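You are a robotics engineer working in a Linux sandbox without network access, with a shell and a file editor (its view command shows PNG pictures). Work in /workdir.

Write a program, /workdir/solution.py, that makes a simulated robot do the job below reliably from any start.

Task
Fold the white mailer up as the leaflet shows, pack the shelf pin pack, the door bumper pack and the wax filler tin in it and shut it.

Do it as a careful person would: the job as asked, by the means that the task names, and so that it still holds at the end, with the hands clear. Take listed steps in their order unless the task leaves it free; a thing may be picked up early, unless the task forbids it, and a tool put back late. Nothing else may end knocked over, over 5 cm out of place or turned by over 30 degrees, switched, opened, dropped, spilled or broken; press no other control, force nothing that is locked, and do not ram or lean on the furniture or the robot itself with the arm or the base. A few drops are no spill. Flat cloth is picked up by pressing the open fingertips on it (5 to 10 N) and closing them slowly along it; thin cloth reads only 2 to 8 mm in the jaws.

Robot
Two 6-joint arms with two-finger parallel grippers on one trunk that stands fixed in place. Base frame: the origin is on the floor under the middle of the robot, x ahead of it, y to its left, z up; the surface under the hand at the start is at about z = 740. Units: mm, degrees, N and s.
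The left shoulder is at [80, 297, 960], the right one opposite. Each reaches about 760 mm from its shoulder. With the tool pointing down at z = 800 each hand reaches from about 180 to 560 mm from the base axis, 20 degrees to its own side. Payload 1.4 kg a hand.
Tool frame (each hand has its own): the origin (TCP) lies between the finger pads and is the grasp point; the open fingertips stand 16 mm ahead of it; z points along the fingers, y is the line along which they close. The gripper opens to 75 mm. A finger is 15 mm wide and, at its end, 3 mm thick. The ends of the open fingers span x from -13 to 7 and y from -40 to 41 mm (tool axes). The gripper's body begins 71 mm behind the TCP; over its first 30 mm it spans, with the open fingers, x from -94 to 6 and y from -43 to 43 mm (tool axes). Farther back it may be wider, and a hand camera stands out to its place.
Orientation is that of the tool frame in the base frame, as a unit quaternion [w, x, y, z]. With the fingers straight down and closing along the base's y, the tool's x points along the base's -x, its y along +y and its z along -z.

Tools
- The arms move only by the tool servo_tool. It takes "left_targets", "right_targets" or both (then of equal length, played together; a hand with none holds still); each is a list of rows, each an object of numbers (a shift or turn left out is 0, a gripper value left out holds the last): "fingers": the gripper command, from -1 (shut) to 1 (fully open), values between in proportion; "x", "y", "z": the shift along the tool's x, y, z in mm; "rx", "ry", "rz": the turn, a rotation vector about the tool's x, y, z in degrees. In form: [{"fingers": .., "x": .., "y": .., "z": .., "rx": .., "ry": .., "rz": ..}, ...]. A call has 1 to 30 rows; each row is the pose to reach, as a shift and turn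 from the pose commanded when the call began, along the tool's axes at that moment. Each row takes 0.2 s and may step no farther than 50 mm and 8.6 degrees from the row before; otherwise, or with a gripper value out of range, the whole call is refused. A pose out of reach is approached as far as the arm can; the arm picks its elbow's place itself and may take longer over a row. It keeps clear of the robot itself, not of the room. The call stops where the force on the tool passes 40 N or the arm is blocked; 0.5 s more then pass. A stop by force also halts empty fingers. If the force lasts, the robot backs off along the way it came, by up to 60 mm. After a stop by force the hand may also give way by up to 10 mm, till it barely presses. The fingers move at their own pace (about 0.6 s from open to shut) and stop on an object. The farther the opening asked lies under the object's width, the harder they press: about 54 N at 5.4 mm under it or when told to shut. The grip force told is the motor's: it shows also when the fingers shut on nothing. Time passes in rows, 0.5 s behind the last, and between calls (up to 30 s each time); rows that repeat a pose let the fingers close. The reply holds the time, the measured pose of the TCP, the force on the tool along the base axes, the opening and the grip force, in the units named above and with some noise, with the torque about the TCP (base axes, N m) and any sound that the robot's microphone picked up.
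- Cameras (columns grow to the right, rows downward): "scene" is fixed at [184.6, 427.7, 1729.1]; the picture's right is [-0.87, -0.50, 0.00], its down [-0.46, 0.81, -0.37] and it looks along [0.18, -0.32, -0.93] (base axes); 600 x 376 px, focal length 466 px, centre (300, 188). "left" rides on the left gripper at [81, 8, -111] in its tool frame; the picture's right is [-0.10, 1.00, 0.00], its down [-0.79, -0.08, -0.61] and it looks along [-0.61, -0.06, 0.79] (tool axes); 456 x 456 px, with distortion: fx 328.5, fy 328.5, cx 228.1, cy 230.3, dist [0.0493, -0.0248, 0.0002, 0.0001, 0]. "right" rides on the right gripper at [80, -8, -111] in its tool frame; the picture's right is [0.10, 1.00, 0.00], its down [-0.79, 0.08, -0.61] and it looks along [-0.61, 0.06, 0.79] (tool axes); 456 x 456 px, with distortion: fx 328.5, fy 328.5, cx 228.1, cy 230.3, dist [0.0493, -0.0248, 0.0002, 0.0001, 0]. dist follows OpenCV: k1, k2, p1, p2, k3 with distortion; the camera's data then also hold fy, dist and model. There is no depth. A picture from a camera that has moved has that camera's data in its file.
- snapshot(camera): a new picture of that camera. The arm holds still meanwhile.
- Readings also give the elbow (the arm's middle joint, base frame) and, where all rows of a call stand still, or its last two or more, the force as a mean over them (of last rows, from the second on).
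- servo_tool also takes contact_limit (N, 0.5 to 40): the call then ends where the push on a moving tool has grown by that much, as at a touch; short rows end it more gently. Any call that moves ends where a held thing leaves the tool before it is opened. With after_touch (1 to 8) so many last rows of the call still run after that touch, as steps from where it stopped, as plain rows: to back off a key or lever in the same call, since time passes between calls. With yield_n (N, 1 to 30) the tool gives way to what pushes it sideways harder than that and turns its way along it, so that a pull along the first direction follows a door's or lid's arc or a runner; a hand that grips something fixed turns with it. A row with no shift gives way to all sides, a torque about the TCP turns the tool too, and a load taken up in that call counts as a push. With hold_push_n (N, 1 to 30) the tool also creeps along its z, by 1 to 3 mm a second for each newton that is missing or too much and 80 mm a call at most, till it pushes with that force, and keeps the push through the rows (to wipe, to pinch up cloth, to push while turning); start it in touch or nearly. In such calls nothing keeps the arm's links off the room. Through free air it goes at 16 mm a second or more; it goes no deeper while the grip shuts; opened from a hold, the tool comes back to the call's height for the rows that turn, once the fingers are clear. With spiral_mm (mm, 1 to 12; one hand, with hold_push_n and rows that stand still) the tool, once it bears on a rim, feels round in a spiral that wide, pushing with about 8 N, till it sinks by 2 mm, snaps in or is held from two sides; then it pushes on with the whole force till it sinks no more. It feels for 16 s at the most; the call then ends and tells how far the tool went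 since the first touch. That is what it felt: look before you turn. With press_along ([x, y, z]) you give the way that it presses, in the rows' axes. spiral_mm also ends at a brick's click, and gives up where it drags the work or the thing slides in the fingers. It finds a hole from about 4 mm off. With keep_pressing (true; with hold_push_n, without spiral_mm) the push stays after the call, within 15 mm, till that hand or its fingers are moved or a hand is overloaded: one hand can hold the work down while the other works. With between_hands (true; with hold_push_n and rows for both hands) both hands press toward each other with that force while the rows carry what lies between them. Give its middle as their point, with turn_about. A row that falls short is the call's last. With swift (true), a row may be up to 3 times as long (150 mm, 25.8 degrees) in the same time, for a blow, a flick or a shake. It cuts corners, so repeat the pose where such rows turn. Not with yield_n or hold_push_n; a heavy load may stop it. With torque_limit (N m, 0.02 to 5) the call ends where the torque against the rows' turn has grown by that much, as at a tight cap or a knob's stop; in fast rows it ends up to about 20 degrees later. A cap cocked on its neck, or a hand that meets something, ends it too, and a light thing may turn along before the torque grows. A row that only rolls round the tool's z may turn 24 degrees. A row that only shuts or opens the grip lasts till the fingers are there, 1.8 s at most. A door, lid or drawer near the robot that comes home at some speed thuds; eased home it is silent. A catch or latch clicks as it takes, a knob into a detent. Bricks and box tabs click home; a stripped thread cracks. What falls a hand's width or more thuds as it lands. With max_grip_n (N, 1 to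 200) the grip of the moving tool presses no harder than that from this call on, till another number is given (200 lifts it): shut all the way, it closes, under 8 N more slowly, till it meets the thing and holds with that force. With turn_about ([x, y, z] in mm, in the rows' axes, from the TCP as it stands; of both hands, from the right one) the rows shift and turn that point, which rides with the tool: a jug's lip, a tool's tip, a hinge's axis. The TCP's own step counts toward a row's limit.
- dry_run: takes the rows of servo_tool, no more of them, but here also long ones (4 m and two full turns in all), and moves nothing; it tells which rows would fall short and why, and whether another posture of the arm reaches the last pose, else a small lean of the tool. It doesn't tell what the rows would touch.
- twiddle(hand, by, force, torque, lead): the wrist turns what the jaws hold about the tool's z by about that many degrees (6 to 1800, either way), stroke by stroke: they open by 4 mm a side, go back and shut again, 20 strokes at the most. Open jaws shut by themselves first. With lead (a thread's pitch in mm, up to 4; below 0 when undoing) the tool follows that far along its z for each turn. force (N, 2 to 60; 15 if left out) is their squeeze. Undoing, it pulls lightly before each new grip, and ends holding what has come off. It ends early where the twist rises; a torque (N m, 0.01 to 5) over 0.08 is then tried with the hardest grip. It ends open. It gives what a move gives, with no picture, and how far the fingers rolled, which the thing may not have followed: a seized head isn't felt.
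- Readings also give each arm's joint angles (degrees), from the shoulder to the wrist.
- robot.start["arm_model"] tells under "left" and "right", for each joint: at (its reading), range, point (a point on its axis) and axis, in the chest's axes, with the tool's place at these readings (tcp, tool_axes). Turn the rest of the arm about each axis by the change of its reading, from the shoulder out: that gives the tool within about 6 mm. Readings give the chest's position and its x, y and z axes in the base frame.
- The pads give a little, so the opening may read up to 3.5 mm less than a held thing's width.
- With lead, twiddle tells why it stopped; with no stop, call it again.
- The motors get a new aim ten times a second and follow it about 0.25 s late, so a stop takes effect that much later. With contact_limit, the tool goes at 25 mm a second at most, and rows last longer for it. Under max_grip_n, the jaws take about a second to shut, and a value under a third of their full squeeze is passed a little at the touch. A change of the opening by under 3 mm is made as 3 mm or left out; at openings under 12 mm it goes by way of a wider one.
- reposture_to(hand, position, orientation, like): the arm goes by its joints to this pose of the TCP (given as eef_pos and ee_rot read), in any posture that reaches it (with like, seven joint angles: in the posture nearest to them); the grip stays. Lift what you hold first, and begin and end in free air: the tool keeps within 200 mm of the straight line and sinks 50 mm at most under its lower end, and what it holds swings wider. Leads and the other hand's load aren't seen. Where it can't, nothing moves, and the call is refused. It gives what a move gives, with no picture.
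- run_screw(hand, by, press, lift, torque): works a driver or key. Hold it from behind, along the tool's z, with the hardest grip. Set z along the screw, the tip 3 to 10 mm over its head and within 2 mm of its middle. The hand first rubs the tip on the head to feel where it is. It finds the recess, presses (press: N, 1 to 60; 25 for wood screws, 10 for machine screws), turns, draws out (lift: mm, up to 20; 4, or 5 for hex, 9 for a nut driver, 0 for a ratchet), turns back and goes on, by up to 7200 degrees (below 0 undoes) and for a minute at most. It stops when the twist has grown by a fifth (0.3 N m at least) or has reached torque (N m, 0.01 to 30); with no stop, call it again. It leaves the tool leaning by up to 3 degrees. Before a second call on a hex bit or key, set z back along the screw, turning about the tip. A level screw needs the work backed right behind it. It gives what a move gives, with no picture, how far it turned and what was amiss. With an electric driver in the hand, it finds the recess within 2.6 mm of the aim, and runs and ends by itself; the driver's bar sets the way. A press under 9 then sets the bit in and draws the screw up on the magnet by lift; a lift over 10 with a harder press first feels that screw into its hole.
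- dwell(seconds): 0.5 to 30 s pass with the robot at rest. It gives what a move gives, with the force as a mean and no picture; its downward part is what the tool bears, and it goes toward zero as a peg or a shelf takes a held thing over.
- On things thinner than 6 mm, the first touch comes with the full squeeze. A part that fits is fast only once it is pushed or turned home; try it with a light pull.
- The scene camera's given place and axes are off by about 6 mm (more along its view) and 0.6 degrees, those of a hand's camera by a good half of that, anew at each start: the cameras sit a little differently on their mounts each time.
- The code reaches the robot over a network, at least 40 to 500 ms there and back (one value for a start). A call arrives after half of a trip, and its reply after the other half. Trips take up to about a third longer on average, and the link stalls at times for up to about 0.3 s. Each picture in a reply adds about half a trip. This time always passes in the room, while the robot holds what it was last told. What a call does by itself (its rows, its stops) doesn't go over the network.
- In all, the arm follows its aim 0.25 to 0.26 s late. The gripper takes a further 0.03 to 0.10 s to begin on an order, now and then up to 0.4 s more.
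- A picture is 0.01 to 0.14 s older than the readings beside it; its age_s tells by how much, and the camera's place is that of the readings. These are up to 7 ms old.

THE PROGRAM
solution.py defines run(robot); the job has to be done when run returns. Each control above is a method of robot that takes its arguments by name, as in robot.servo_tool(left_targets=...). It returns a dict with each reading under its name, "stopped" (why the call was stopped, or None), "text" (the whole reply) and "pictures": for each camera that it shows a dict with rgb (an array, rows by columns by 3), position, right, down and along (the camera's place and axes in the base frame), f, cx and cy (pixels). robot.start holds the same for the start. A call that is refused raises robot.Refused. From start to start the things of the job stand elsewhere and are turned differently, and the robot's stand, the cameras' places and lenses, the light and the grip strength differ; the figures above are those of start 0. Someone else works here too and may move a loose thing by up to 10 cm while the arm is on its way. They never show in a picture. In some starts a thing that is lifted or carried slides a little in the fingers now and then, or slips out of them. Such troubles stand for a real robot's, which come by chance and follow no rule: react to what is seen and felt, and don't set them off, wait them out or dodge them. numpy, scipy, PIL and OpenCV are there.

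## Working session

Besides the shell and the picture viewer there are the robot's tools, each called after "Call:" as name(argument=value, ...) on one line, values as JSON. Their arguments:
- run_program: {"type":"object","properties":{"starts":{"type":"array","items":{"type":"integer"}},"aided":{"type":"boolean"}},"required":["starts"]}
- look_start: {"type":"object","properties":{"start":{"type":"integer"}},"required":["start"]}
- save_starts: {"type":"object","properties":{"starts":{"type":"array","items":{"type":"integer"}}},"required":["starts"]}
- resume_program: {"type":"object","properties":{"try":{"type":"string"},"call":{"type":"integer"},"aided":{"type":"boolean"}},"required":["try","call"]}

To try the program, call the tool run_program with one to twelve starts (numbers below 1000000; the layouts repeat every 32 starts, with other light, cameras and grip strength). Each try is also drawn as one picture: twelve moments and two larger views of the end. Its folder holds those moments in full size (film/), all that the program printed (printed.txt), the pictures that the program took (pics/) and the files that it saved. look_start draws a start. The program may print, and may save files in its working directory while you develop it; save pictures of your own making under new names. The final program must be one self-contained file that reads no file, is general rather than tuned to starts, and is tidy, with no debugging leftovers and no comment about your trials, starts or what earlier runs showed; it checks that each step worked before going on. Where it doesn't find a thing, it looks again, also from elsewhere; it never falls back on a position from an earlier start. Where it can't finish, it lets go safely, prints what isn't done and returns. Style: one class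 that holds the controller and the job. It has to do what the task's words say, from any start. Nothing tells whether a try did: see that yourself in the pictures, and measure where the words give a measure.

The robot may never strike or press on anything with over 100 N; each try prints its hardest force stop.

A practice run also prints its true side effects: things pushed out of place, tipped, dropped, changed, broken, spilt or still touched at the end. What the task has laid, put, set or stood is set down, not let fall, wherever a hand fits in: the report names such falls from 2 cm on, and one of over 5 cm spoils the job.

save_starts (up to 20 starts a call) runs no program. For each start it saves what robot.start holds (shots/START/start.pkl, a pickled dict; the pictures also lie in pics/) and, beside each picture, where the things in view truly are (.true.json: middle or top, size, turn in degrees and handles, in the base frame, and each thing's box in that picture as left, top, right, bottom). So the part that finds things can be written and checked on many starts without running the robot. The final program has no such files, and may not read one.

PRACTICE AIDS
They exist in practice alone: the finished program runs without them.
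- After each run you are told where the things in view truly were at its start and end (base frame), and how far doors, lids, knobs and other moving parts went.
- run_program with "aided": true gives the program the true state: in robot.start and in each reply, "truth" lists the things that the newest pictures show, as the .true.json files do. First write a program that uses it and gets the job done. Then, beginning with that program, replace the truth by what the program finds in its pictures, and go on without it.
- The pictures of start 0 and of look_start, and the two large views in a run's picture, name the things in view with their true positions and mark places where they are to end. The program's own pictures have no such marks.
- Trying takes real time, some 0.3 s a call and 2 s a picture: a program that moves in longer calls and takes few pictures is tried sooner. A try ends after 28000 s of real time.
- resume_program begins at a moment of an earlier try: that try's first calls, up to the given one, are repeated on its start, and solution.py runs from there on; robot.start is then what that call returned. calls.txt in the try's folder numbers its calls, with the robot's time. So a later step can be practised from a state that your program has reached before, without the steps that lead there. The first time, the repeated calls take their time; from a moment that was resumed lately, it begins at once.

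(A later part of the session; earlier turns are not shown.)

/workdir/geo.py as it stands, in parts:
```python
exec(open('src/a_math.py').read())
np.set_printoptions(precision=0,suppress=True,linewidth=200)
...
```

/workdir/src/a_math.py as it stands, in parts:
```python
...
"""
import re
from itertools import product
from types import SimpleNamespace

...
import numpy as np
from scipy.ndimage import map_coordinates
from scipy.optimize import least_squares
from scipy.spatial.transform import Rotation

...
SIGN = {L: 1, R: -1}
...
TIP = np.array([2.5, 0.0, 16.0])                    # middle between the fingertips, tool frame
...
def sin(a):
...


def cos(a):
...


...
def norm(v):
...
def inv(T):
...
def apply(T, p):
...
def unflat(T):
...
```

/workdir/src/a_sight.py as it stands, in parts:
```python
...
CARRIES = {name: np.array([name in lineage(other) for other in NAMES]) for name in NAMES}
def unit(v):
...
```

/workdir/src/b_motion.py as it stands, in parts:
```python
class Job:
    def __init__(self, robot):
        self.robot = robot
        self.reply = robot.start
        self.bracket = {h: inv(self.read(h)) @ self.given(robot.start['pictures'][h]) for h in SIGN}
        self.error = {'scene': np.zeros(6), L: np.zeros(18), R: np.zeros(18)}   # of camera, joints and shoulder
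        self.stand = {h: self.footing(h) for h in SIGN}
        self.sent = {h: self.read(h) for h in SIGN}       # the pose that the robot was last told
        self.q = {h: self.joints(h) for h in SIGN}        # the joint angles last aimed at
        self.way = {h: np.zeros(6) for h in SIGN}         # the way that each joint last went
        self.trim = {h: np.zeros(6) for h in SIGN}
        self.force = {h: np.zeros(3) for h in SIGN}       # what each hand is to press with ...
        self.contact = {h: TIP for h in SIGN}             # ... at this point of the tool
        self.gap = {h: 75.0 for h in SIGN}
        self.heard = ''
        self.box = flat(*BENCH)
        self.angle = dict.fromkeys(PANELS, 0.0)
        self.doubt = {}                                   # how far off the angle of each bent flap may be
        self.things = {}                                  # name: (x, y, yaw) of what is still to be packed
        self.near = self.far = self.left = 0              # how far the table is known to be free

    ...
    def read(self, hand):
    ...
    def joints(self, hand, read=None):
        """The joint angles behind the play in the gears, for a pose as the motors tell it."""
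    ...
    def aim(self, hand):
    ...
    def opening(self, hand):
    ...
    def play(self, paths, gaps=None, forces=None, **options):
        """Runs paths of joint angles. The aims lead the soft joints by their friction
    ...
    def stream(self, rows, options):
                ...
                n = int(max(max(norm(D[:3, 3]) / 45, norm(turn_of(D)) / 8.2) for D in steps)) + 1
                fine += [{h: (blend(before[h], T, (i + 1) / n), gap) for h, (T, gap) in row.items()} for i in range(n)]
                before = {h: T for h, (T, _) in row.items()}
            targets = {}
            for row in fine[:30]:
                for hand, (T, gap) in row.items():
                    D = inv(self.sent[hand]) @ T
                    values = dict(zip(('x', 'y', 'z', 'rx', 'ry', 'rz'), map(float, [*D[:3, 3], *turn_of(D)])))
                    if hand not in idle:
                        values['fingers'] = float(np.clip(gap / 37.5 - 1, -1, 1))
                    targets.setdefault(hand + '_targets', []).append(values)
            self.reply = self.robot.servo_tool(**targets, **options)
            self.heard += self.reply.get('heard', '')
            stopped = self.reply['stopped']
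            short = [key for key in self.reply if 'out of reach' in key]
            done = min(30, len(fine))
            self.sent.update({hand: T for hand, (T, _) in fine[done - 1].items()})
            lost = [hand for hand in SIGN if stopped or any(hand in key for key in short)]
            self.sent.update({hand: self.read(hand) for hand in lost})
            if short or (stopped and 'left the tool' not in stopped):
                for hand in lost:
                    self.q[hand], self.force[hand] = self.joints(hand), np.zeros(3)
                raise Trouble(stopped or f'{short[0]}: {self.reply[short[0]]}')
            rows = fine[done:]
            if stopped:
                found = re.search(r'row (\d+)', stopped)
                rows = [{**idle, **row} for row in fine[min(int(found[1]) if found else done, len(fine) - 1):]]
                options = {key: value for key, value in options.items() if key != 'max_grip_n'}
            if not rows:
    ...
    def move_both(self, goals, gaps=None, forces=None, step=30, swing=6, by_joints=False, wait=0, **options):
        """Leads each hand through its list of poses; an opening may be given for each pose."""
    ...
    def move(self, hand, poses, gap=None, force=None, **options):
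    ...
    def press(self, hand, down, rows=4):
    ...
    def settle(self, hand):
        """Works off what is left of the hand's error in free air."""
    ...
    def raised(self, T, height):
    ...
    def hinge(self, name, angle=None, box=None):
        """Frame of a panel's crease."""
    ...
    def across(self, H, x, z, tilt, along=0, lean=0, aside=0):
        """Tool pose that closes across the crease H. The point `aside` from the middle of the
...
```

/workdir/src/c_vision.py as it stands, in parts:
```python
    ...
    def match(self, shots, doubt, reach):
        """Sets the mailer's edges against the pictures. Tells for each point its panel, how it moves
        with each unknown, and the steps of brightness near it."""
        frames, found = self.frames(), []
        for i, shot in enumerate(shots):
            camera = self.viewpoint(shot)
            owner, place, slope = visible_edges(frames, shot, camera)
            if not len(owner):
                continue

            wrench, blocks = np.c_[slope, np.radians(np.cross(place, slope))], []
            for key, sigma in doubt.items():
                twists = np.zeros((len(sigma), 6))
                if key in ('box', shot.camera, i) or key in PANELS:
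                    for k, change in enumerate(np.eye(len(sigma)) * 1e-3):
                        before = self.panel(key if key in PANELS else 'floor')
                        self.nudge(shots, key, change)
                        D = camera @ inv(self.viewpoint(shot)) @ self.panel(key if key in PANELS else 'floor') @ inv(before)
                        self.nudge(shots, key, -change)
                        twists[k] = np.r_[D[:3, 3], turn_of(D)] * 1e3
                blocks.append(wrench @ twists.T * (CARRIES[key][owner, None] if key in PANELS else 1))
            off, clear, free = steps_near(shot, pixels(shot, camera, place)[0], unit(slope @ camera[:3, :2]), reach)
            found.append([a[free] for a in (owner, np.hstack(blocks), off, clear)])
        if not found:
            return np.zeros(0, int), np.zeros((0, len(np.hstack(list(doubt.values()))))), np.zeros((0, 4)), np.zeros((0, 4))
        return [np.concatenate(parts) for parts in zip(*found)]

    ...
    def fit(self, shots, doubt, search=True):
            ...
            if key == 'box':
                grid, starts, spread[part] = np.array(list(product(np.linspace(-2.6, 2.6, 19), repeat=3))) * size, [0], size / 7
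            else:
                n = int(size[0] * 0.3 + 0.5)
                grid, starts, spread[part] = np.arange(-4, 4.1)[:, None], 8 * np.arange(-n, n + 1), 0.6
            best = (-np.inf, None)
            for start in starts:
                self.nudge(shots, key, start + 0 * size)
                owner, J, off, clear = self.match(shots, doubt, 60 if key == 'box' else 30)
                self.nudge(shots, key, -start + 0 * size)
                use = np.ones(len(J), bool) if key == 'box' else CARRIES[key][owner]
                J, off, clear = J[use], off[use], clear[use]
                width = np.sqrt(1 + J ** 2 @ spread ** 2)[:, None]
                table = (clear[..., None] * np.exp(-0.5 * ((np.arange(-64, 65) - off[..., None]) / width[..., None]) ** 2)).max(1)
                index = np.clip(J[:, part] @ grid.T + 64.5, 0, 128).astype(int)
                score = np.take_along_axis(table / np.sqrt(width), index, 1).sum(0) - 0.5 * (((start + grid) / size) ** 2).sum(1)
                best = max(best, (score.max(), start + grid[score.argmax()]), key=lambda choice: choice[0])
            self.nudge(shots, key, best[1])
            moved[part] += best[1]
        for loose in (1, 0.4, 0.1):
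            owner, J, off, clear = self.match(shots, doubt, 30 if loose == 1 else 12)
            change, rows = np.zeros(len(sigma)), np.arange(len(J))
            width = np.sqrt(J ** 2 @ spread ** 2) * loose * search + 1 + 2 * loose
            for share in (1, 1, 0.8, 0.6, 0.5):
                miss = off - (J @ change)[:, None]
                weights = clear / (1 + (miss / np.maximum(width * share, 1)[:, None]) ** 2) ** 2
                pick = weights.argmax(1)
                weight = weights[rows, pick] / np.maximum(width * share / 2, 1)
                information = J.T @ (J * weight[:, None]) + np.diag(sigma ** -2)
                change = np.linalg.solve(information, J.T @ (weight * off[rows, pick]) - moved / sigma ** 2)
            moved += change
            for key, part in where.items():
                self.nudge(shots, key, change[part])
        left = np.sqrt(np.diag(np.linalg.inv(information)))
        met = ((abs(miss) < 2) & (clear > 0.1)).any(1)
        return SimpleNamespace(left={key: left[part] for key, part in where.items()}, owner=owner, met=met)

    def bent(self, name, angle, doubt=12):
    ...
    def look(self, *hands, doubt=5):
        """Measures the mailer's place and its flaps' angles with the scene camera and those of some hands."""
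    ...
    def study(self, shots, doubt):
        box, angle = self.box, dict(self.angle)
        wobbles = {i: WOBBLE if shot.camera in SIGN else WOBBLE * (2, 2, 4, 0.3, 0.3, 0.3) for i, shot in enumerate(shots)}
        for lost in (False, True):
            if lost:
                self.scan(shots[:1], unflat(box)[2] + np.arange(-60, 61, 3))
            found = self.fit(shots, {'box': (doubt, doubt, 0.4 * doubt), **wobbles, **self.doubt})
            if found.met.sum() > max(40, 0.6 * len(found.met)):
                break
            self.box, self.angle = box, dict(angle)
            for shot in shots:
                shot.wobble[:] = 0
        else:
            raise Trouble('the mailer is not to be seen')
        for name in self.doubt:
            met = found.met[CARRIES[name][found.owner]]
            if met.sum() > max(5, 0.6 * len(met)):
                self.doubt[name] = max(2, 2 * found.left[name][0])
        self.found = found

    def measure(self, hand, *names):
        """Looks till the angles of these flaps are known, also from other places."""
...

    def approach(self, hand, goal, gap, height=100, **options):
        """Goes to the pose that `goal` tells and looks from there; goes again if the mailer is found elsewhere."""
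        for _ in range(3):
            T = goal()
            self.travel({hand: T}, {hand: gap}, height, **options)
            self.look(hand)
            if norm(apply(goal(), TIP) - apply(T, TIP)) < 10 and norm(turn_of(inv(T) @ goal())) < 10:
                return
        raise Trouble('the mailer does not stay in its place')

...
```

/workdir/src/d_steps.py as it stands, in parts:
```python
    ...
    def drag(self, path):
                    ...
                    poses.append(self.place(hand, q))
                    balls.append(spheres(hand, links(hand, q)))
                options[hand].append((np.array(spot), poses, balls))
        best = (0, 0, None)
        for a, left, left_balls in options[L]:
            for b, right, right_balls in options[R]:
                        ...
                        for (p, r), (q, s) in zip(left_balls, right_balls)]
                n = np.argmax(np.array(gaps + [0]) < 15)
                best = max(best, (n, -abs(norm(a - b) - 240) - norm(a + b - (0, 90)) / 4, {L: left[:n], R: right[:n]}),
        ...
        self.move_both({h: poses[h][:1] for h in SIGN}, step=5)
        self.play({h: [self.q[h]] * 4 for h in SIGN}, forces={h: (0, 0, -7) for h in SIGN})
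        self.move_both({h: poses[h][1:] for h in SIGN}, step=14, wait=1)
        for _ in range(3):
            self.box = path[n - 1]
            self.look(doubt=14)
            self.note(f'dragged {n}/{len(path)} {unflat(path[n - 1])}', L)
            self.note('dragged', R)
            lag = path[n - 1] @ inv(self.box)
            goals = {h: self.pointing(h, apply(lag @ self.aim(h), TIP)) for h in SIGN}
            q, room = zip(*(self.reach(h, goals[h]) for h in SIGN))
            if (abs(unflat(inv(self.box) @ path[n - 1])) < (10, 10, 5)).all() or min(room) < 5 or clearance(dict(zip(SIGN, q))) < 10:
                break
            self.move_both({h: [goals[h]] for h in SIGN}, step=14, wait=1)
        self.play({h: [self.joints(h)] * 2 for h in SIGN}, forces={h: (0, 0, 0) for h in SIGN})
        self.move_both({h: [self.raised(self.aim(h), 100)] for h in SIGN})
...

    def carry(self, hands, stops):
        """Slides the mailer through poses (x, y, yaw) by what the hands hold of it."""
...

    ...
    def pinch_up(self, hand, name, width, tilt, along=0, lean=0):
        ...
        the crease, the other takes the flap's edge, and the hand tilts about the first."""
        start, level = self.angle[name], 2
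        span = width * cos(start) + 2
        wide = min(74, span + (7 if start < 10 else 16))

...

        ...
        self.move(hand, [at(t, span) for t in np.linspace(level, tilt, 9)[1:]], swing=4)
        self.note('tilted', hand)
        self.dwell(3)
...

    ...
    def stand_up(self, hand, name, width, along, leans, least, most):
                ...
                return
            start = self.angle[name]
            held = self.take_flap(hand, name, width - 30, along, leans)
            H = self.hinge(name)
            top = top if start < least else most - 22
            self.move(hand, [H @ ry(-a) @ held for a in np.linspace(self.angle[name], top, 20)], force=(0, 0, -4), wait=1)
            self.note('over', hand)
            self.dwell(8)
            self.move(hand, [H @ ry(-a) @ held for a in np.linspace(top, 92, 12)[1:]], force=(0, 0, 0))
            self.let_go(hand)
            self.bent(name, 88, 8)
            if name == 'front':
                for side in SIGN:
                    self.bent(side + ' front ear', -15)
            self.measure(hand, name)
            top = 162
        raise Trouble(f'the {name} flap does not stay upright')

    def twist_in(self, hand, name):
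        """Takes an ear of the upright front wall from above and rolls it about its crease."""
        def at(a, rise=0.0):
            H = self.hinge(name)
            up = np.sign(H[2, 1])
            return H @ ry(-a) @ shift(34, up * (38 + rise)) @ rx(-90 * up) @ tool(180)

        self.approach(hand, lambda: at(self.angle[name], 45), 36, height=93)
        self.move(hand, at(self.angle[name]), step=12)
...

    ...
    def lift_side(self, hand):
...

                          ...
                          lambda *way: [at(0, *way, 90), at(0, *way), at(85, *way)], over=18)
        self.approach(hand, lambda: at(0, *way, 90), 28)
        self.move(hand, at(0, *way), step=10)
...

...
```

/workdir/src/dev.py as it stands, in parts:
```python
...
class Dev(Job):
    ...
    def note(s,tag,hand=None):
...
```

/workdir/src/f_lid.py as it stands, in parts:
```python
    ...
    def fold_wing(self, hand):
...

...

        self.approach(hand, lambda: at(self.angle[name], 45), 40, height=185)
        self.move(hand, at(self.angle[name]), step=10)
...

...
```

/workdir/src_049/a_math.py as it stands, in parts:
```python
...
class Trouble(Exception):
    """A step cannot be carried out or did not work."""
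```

View /workdir/v/a.png

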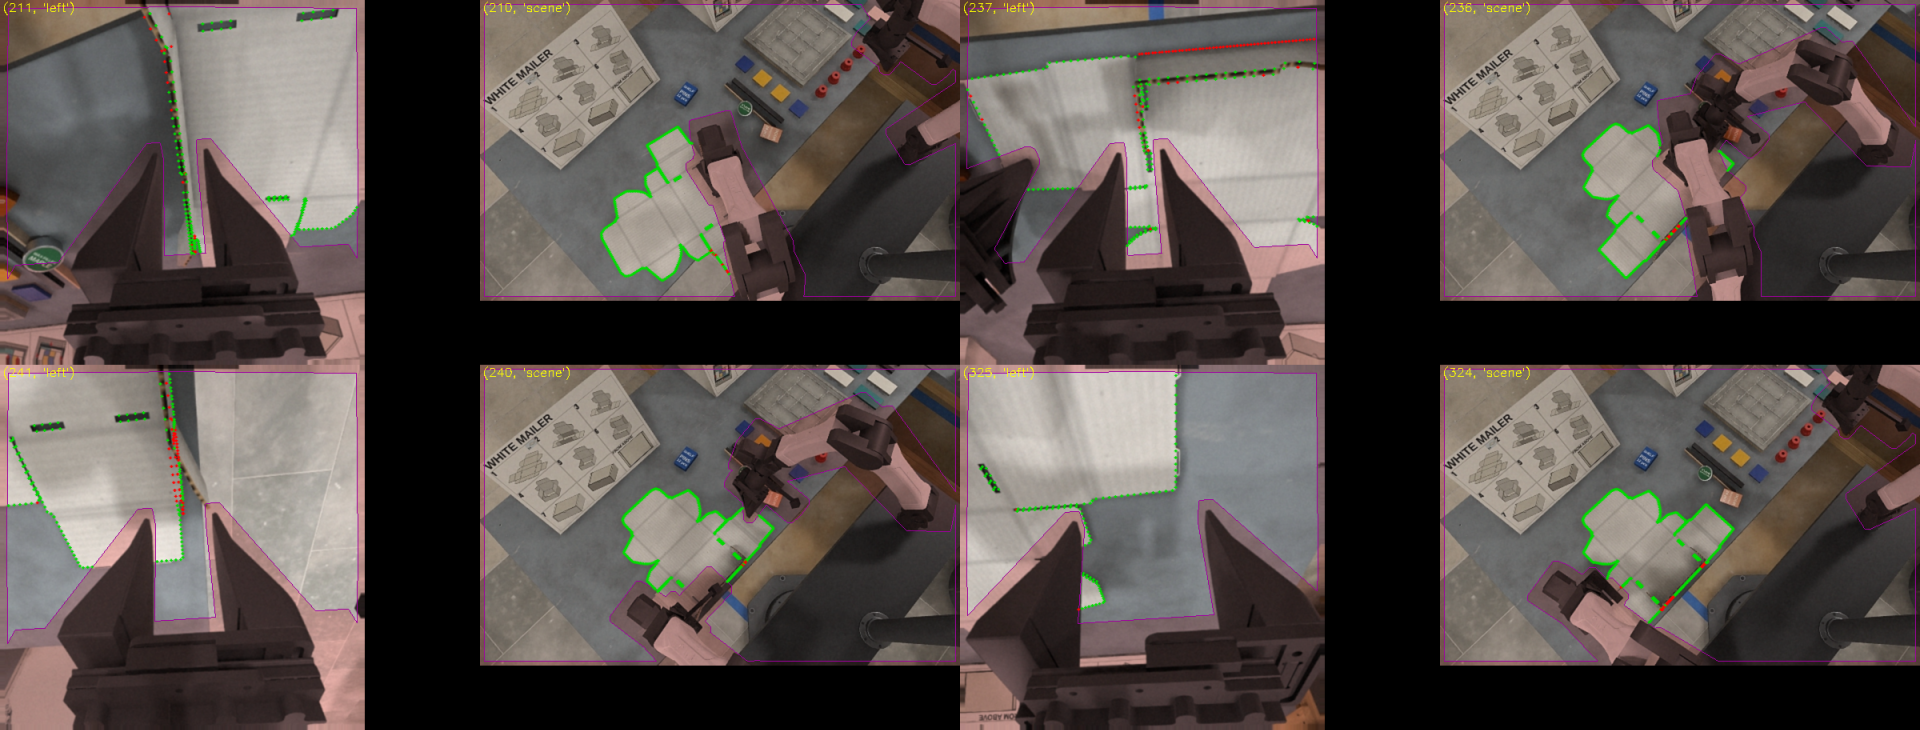

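```bash
cd /workdir && python3 - <<'E'
p='src/c_vision.py'; s=open(p).read()
s=s.replace('''        """Sets the mailer's edges against the pictures. Tells for each point its panel, how it moves
        with each unknown, and the steps of brightness near it."""
        frames, found = self.frames(), []
''','''        """Sets the mailer's edges against the pictures. Tells for each point its panel, how it moves
        with each unknown, the steps of brightness near it, and how near the camera is."""
        frames, found = self.frames(), []
''')
s=s.replace('''            if not len(owner):
                continue

''','''            if not len(owner):
                continue
''')
s=s.replace('''(owner, np.hstack(blocks), off, clear)])
        if not found:
            return np.zeros(0, int), np.zeros((0, len(np.hstack(list(doubt.values()))))), np.zeros((0, 4)), np.zeros((0, 4))
''','''(owner, np.hstack(blocks), off, clear, norm(place - camera[:3, 3]))])
        if not found:
            raise Trouble('the mailer is out of sight')
''')
s=s.replace("owner, J, off, clear = self.match(shots, doubt, 60 if","owner, J, off, clear, _ = self.match(shots, doubt, 60 if")
s=s.replace("owner, J, off, clear = self.match(shots, doubt, 30 if loose","owner, J, off, clear, distance = self.match(shots, doubt, 30 if loose")
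s=s.replace("owner=owner, met=met)","owner=owner, met=met, distance=distance)")
old=s[s.index("        for name in self.doubt:\n            met ="):s.index("        self.found = found")]
new='''        for name in self.doubt:
            weight = CARRIES[name][found.owner] * np.where(found.distance < 400, 1, 0.25)
            if weight @ found.met > max(8, 0.65 * weight.sum()) and found.left[name][0] < 1.5:
                self.doubt[name] = 2
            else:
                self.angle[name] = angle[name]
'''
s=s.replace(old,new)
s=s.replace('''    def approach(self, hand, goal, gap, height=100, **options):
        """Goes to the pose that `goal` tells and looks from there; goes again if the mailer is found elsewhere."""
        for _ in range(3):
''','''    def approach(self, hand, goal, gap, height=100, flap=None, **options):
        """Goes to the pose that `goal` tells and looks from there, above all at one flap; goes again
        if the mailer is found elsewhere."""
        if flap in self.doubt:
            self.doubt[flap] = max(self.doubt[flap], 8)
        for _ in range(3):
''')
open(p,'w').write(s)

p='src/b_motion.py'; s=open(p).read()
s=s.replace('''        self.gap = {h: 75.0 for h in SIGN}
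''','''        self.gap = {h: 75.0 for h in SIGN}
        self.told = dict.fromkeys(SIGN)                   # the opening that the robot was last told
''')
s=s.replace('''                    if hand not in idle:
                        values['fingers'] = float(np.clip(gap / 37.5 - 1, -1, 1))
''','''                    if hand not in idle and (gap != self.told[hand] or 'max_grip_n' in options):
                        values['fingers'], self.told[hand] = float(np.clip(gap / 37.5 - 1, -1, 1)), gap
''')
s=s.replace('''            self.sent.update({hand: self.read(hand) for hand in lost})
''','''            self.sent.update({hand: self.read(hand) for hand in lost})
            self.told.update(dict.fromkeys(lost))
''')
open(p,'w').write(s)

p='src/d_steps.py'; s=open(p).read()
old=s[s.index("        self.play({h: [self.q[h]] * 4 for h in SIGN}, forces={h: (0, 0, -7)"):s.index("    def carry(")]
new='''        self.play({h: [self.q[h]] * 4 for h in SIGN}, forces={h: (0, 0, -7) for h in SIGN})
        with suppress(Trouble):
            for i in range(1, n, 3):
                goals = {h: poses[h][i:i + 3] for h in SIGN}
                ways = {h: unit(apply(goals[h][-1], TIP) - apply(poses[h][i - 1], TIP)) for h in SIGN}
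                self.move_both(goals, forces={h: 4.5 * ways[h] - (0, 0, 7) for h in SIGN}, step=10, wait=1)
                self.box = path[min(i + 2, n - 1)]
                self.note(f'dragged {i}/{n}/{len(path)} {unflat(self.box)}', L)
                self.note('dragged', R)
        self.play({h: [self.joints(h)] * 2 for h in SIGN}, forces={h: (0, 0, 0) for h in SIGN})
        self.move_both({h: [self.raised(self.aim(h), 100)] for h in SIGN})
        self.look(L, R, doubt=14)

'''
s=s.replace(old,new)
s=s.replace("n = np.argmax(np.array(gaps + [0]) < 15)","n = np.argmax(np.array(gaps + [0]) < 25)")
old=s[s.index("        start, level = self.angle[name], 2\n"):s.index("        self.note('tilted', hand)")]
new='''        start = self.angle[name]
        span = width * cos(start) + 2
        wide = min(74, span + (7 if start < 10 else 16))
        level, share = (-np.degrees(3 / wide), 0.25) if start < 10 else (2, 0)

        def at(t, gap, height=0.0):
            return self.across(self.hinge(name), -3, 0.5 + height, t, along, lean, gap / 2)

        self.approach(hand, lambda: at(level, wide, 16 + width * sin(start)), wide, flap=name, max_grip_n=16)
        self.move(hand, at(level, wide, 8), step=12)
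        self.settle(hand)
        self.move(hand, at(level, wide), step=4)
        self.contact[hand] = apply(inv(self.aim(hand)) @ at(level, wide * (1 - 2 * share)) @ inv(at(level, wide)) @ self.aim(hand), TIP)
        self.press(hand, 16, 5)
        if start < 10:
            self.move(hand, at(level, span - 2), gap=width - 4.5, wait=4)
        self.move(hand, at(level, span - 2), gap=0, wait=4, max_grip_n=11)
        self.note('pinched', hand)
        span = max(self.opening(hand) + 2, span - 8)
        self.contact[hand] = apply(inv(at(level, span)) @ at(level, 0), TIP)
        self.move(hand, [at(t, span) for t in np.linspace(level, tilt, 9)[1:]], swing=4)
'''
new=new.replace("apply(inv(self.aim(hand)) @ at(level, wide * (1 - 2 * share)) @ inv(at(level, wide)) @ self.aim(hand), TIP)","apply(inv(at(level, wide)) @ at(level, 2 * share * wide), TIP)")
s=s.replace(old,new)
s=s.replace("self.approach(hand, lambda: at(self.angle[name], 45), 36, height=93)","self.approach(hand, lambda: at(self.angle[name], 45), 36, 93, name)")
s=s.replace("self.approach(hand, lambda: at(0, *way, 90), 28)","self.approach(hand, lambda: at(0, *way, 90), 28, flap=hand + ' inner')")
s=s.replace("self.bent(side + ' front ear', -15)","self.bent(side + ' front ear', -20, 8)")
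open(p,'w').write(s)
p='src/a_math.py'; s=open(p).read()
s=s.replace("import re\n","import re\nfrom contextlib import suppress\n").replace("from scipy.ndimage import map_coordinates\nfrom scipy.optimize import least_squares\n","")
open(p,'w').write(s)
p='src/f_lid.py'; s=open(p).read()
s=s.replace("40, height=185)","40, 185, name)")
open(p,'w').write(s)
E
python3 rp.py 051_start61 051_start45
```

```text
# 051_start61
211 stand_up  lfe=-15(+6~12) rfe=-2(+19~2)
219 step_carry  lfe=-22(-0~12)
222 hold_down  lfe=-26(-4~12)
241 twist_in  lfe=1(+22~3)
278 pinch_up  ri=24(-2~12)
285 pinch_up  front=87(-3~2)
303 pinch_up  front=86(-4~2)
307 pinch_up  front=86(-4~2)
325 pinch_up  front=85(-4~4)
345 pinch_up  front=86(-4~2)
455 pinch_up  front=84(-6~2)
468 hold_down  ri=23(-3~7)
486 raise_back  ri=27(+1~8)
513 roll_side  li=28(-1~6)
# 051_start45
```

```bash
cd /workdir && ls && wc -l src/*.py
```

```text
__pycache__
b.sh
chk.py
ctl.py
dry.pkl
ex
geo.py
hit.pkl
k.pkl
kin.py
last.sh
lay.py
lib.py
log.py
log.txt
mk.py
mk.sh
montage.py
off.py
pics
rp.py
runs
shots
sim.py
solution.py
src
src_049
src_050
src_051
st.py
start0
t1.py
t10.py
t11.py
t12.py
t13.py
t14.py
t15.py
t16.py
t17.py
t18.py
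t19.py
t2.py
t20.py
t21.py
t22.py
t3.py
t4.py
t5.py
t6.py
t7.py
t8.py
t9.py
tail.py
v
vis0.py
  214 src/a_math.py
  128 src/a_sight.py
  262 src/b_motion.py
  338 src/c_vision.py
  397 src/d_steps.py
   86 src/dev.py
  149 src/e_pack.py
  130 src/f_lid.py
 1704 total
```

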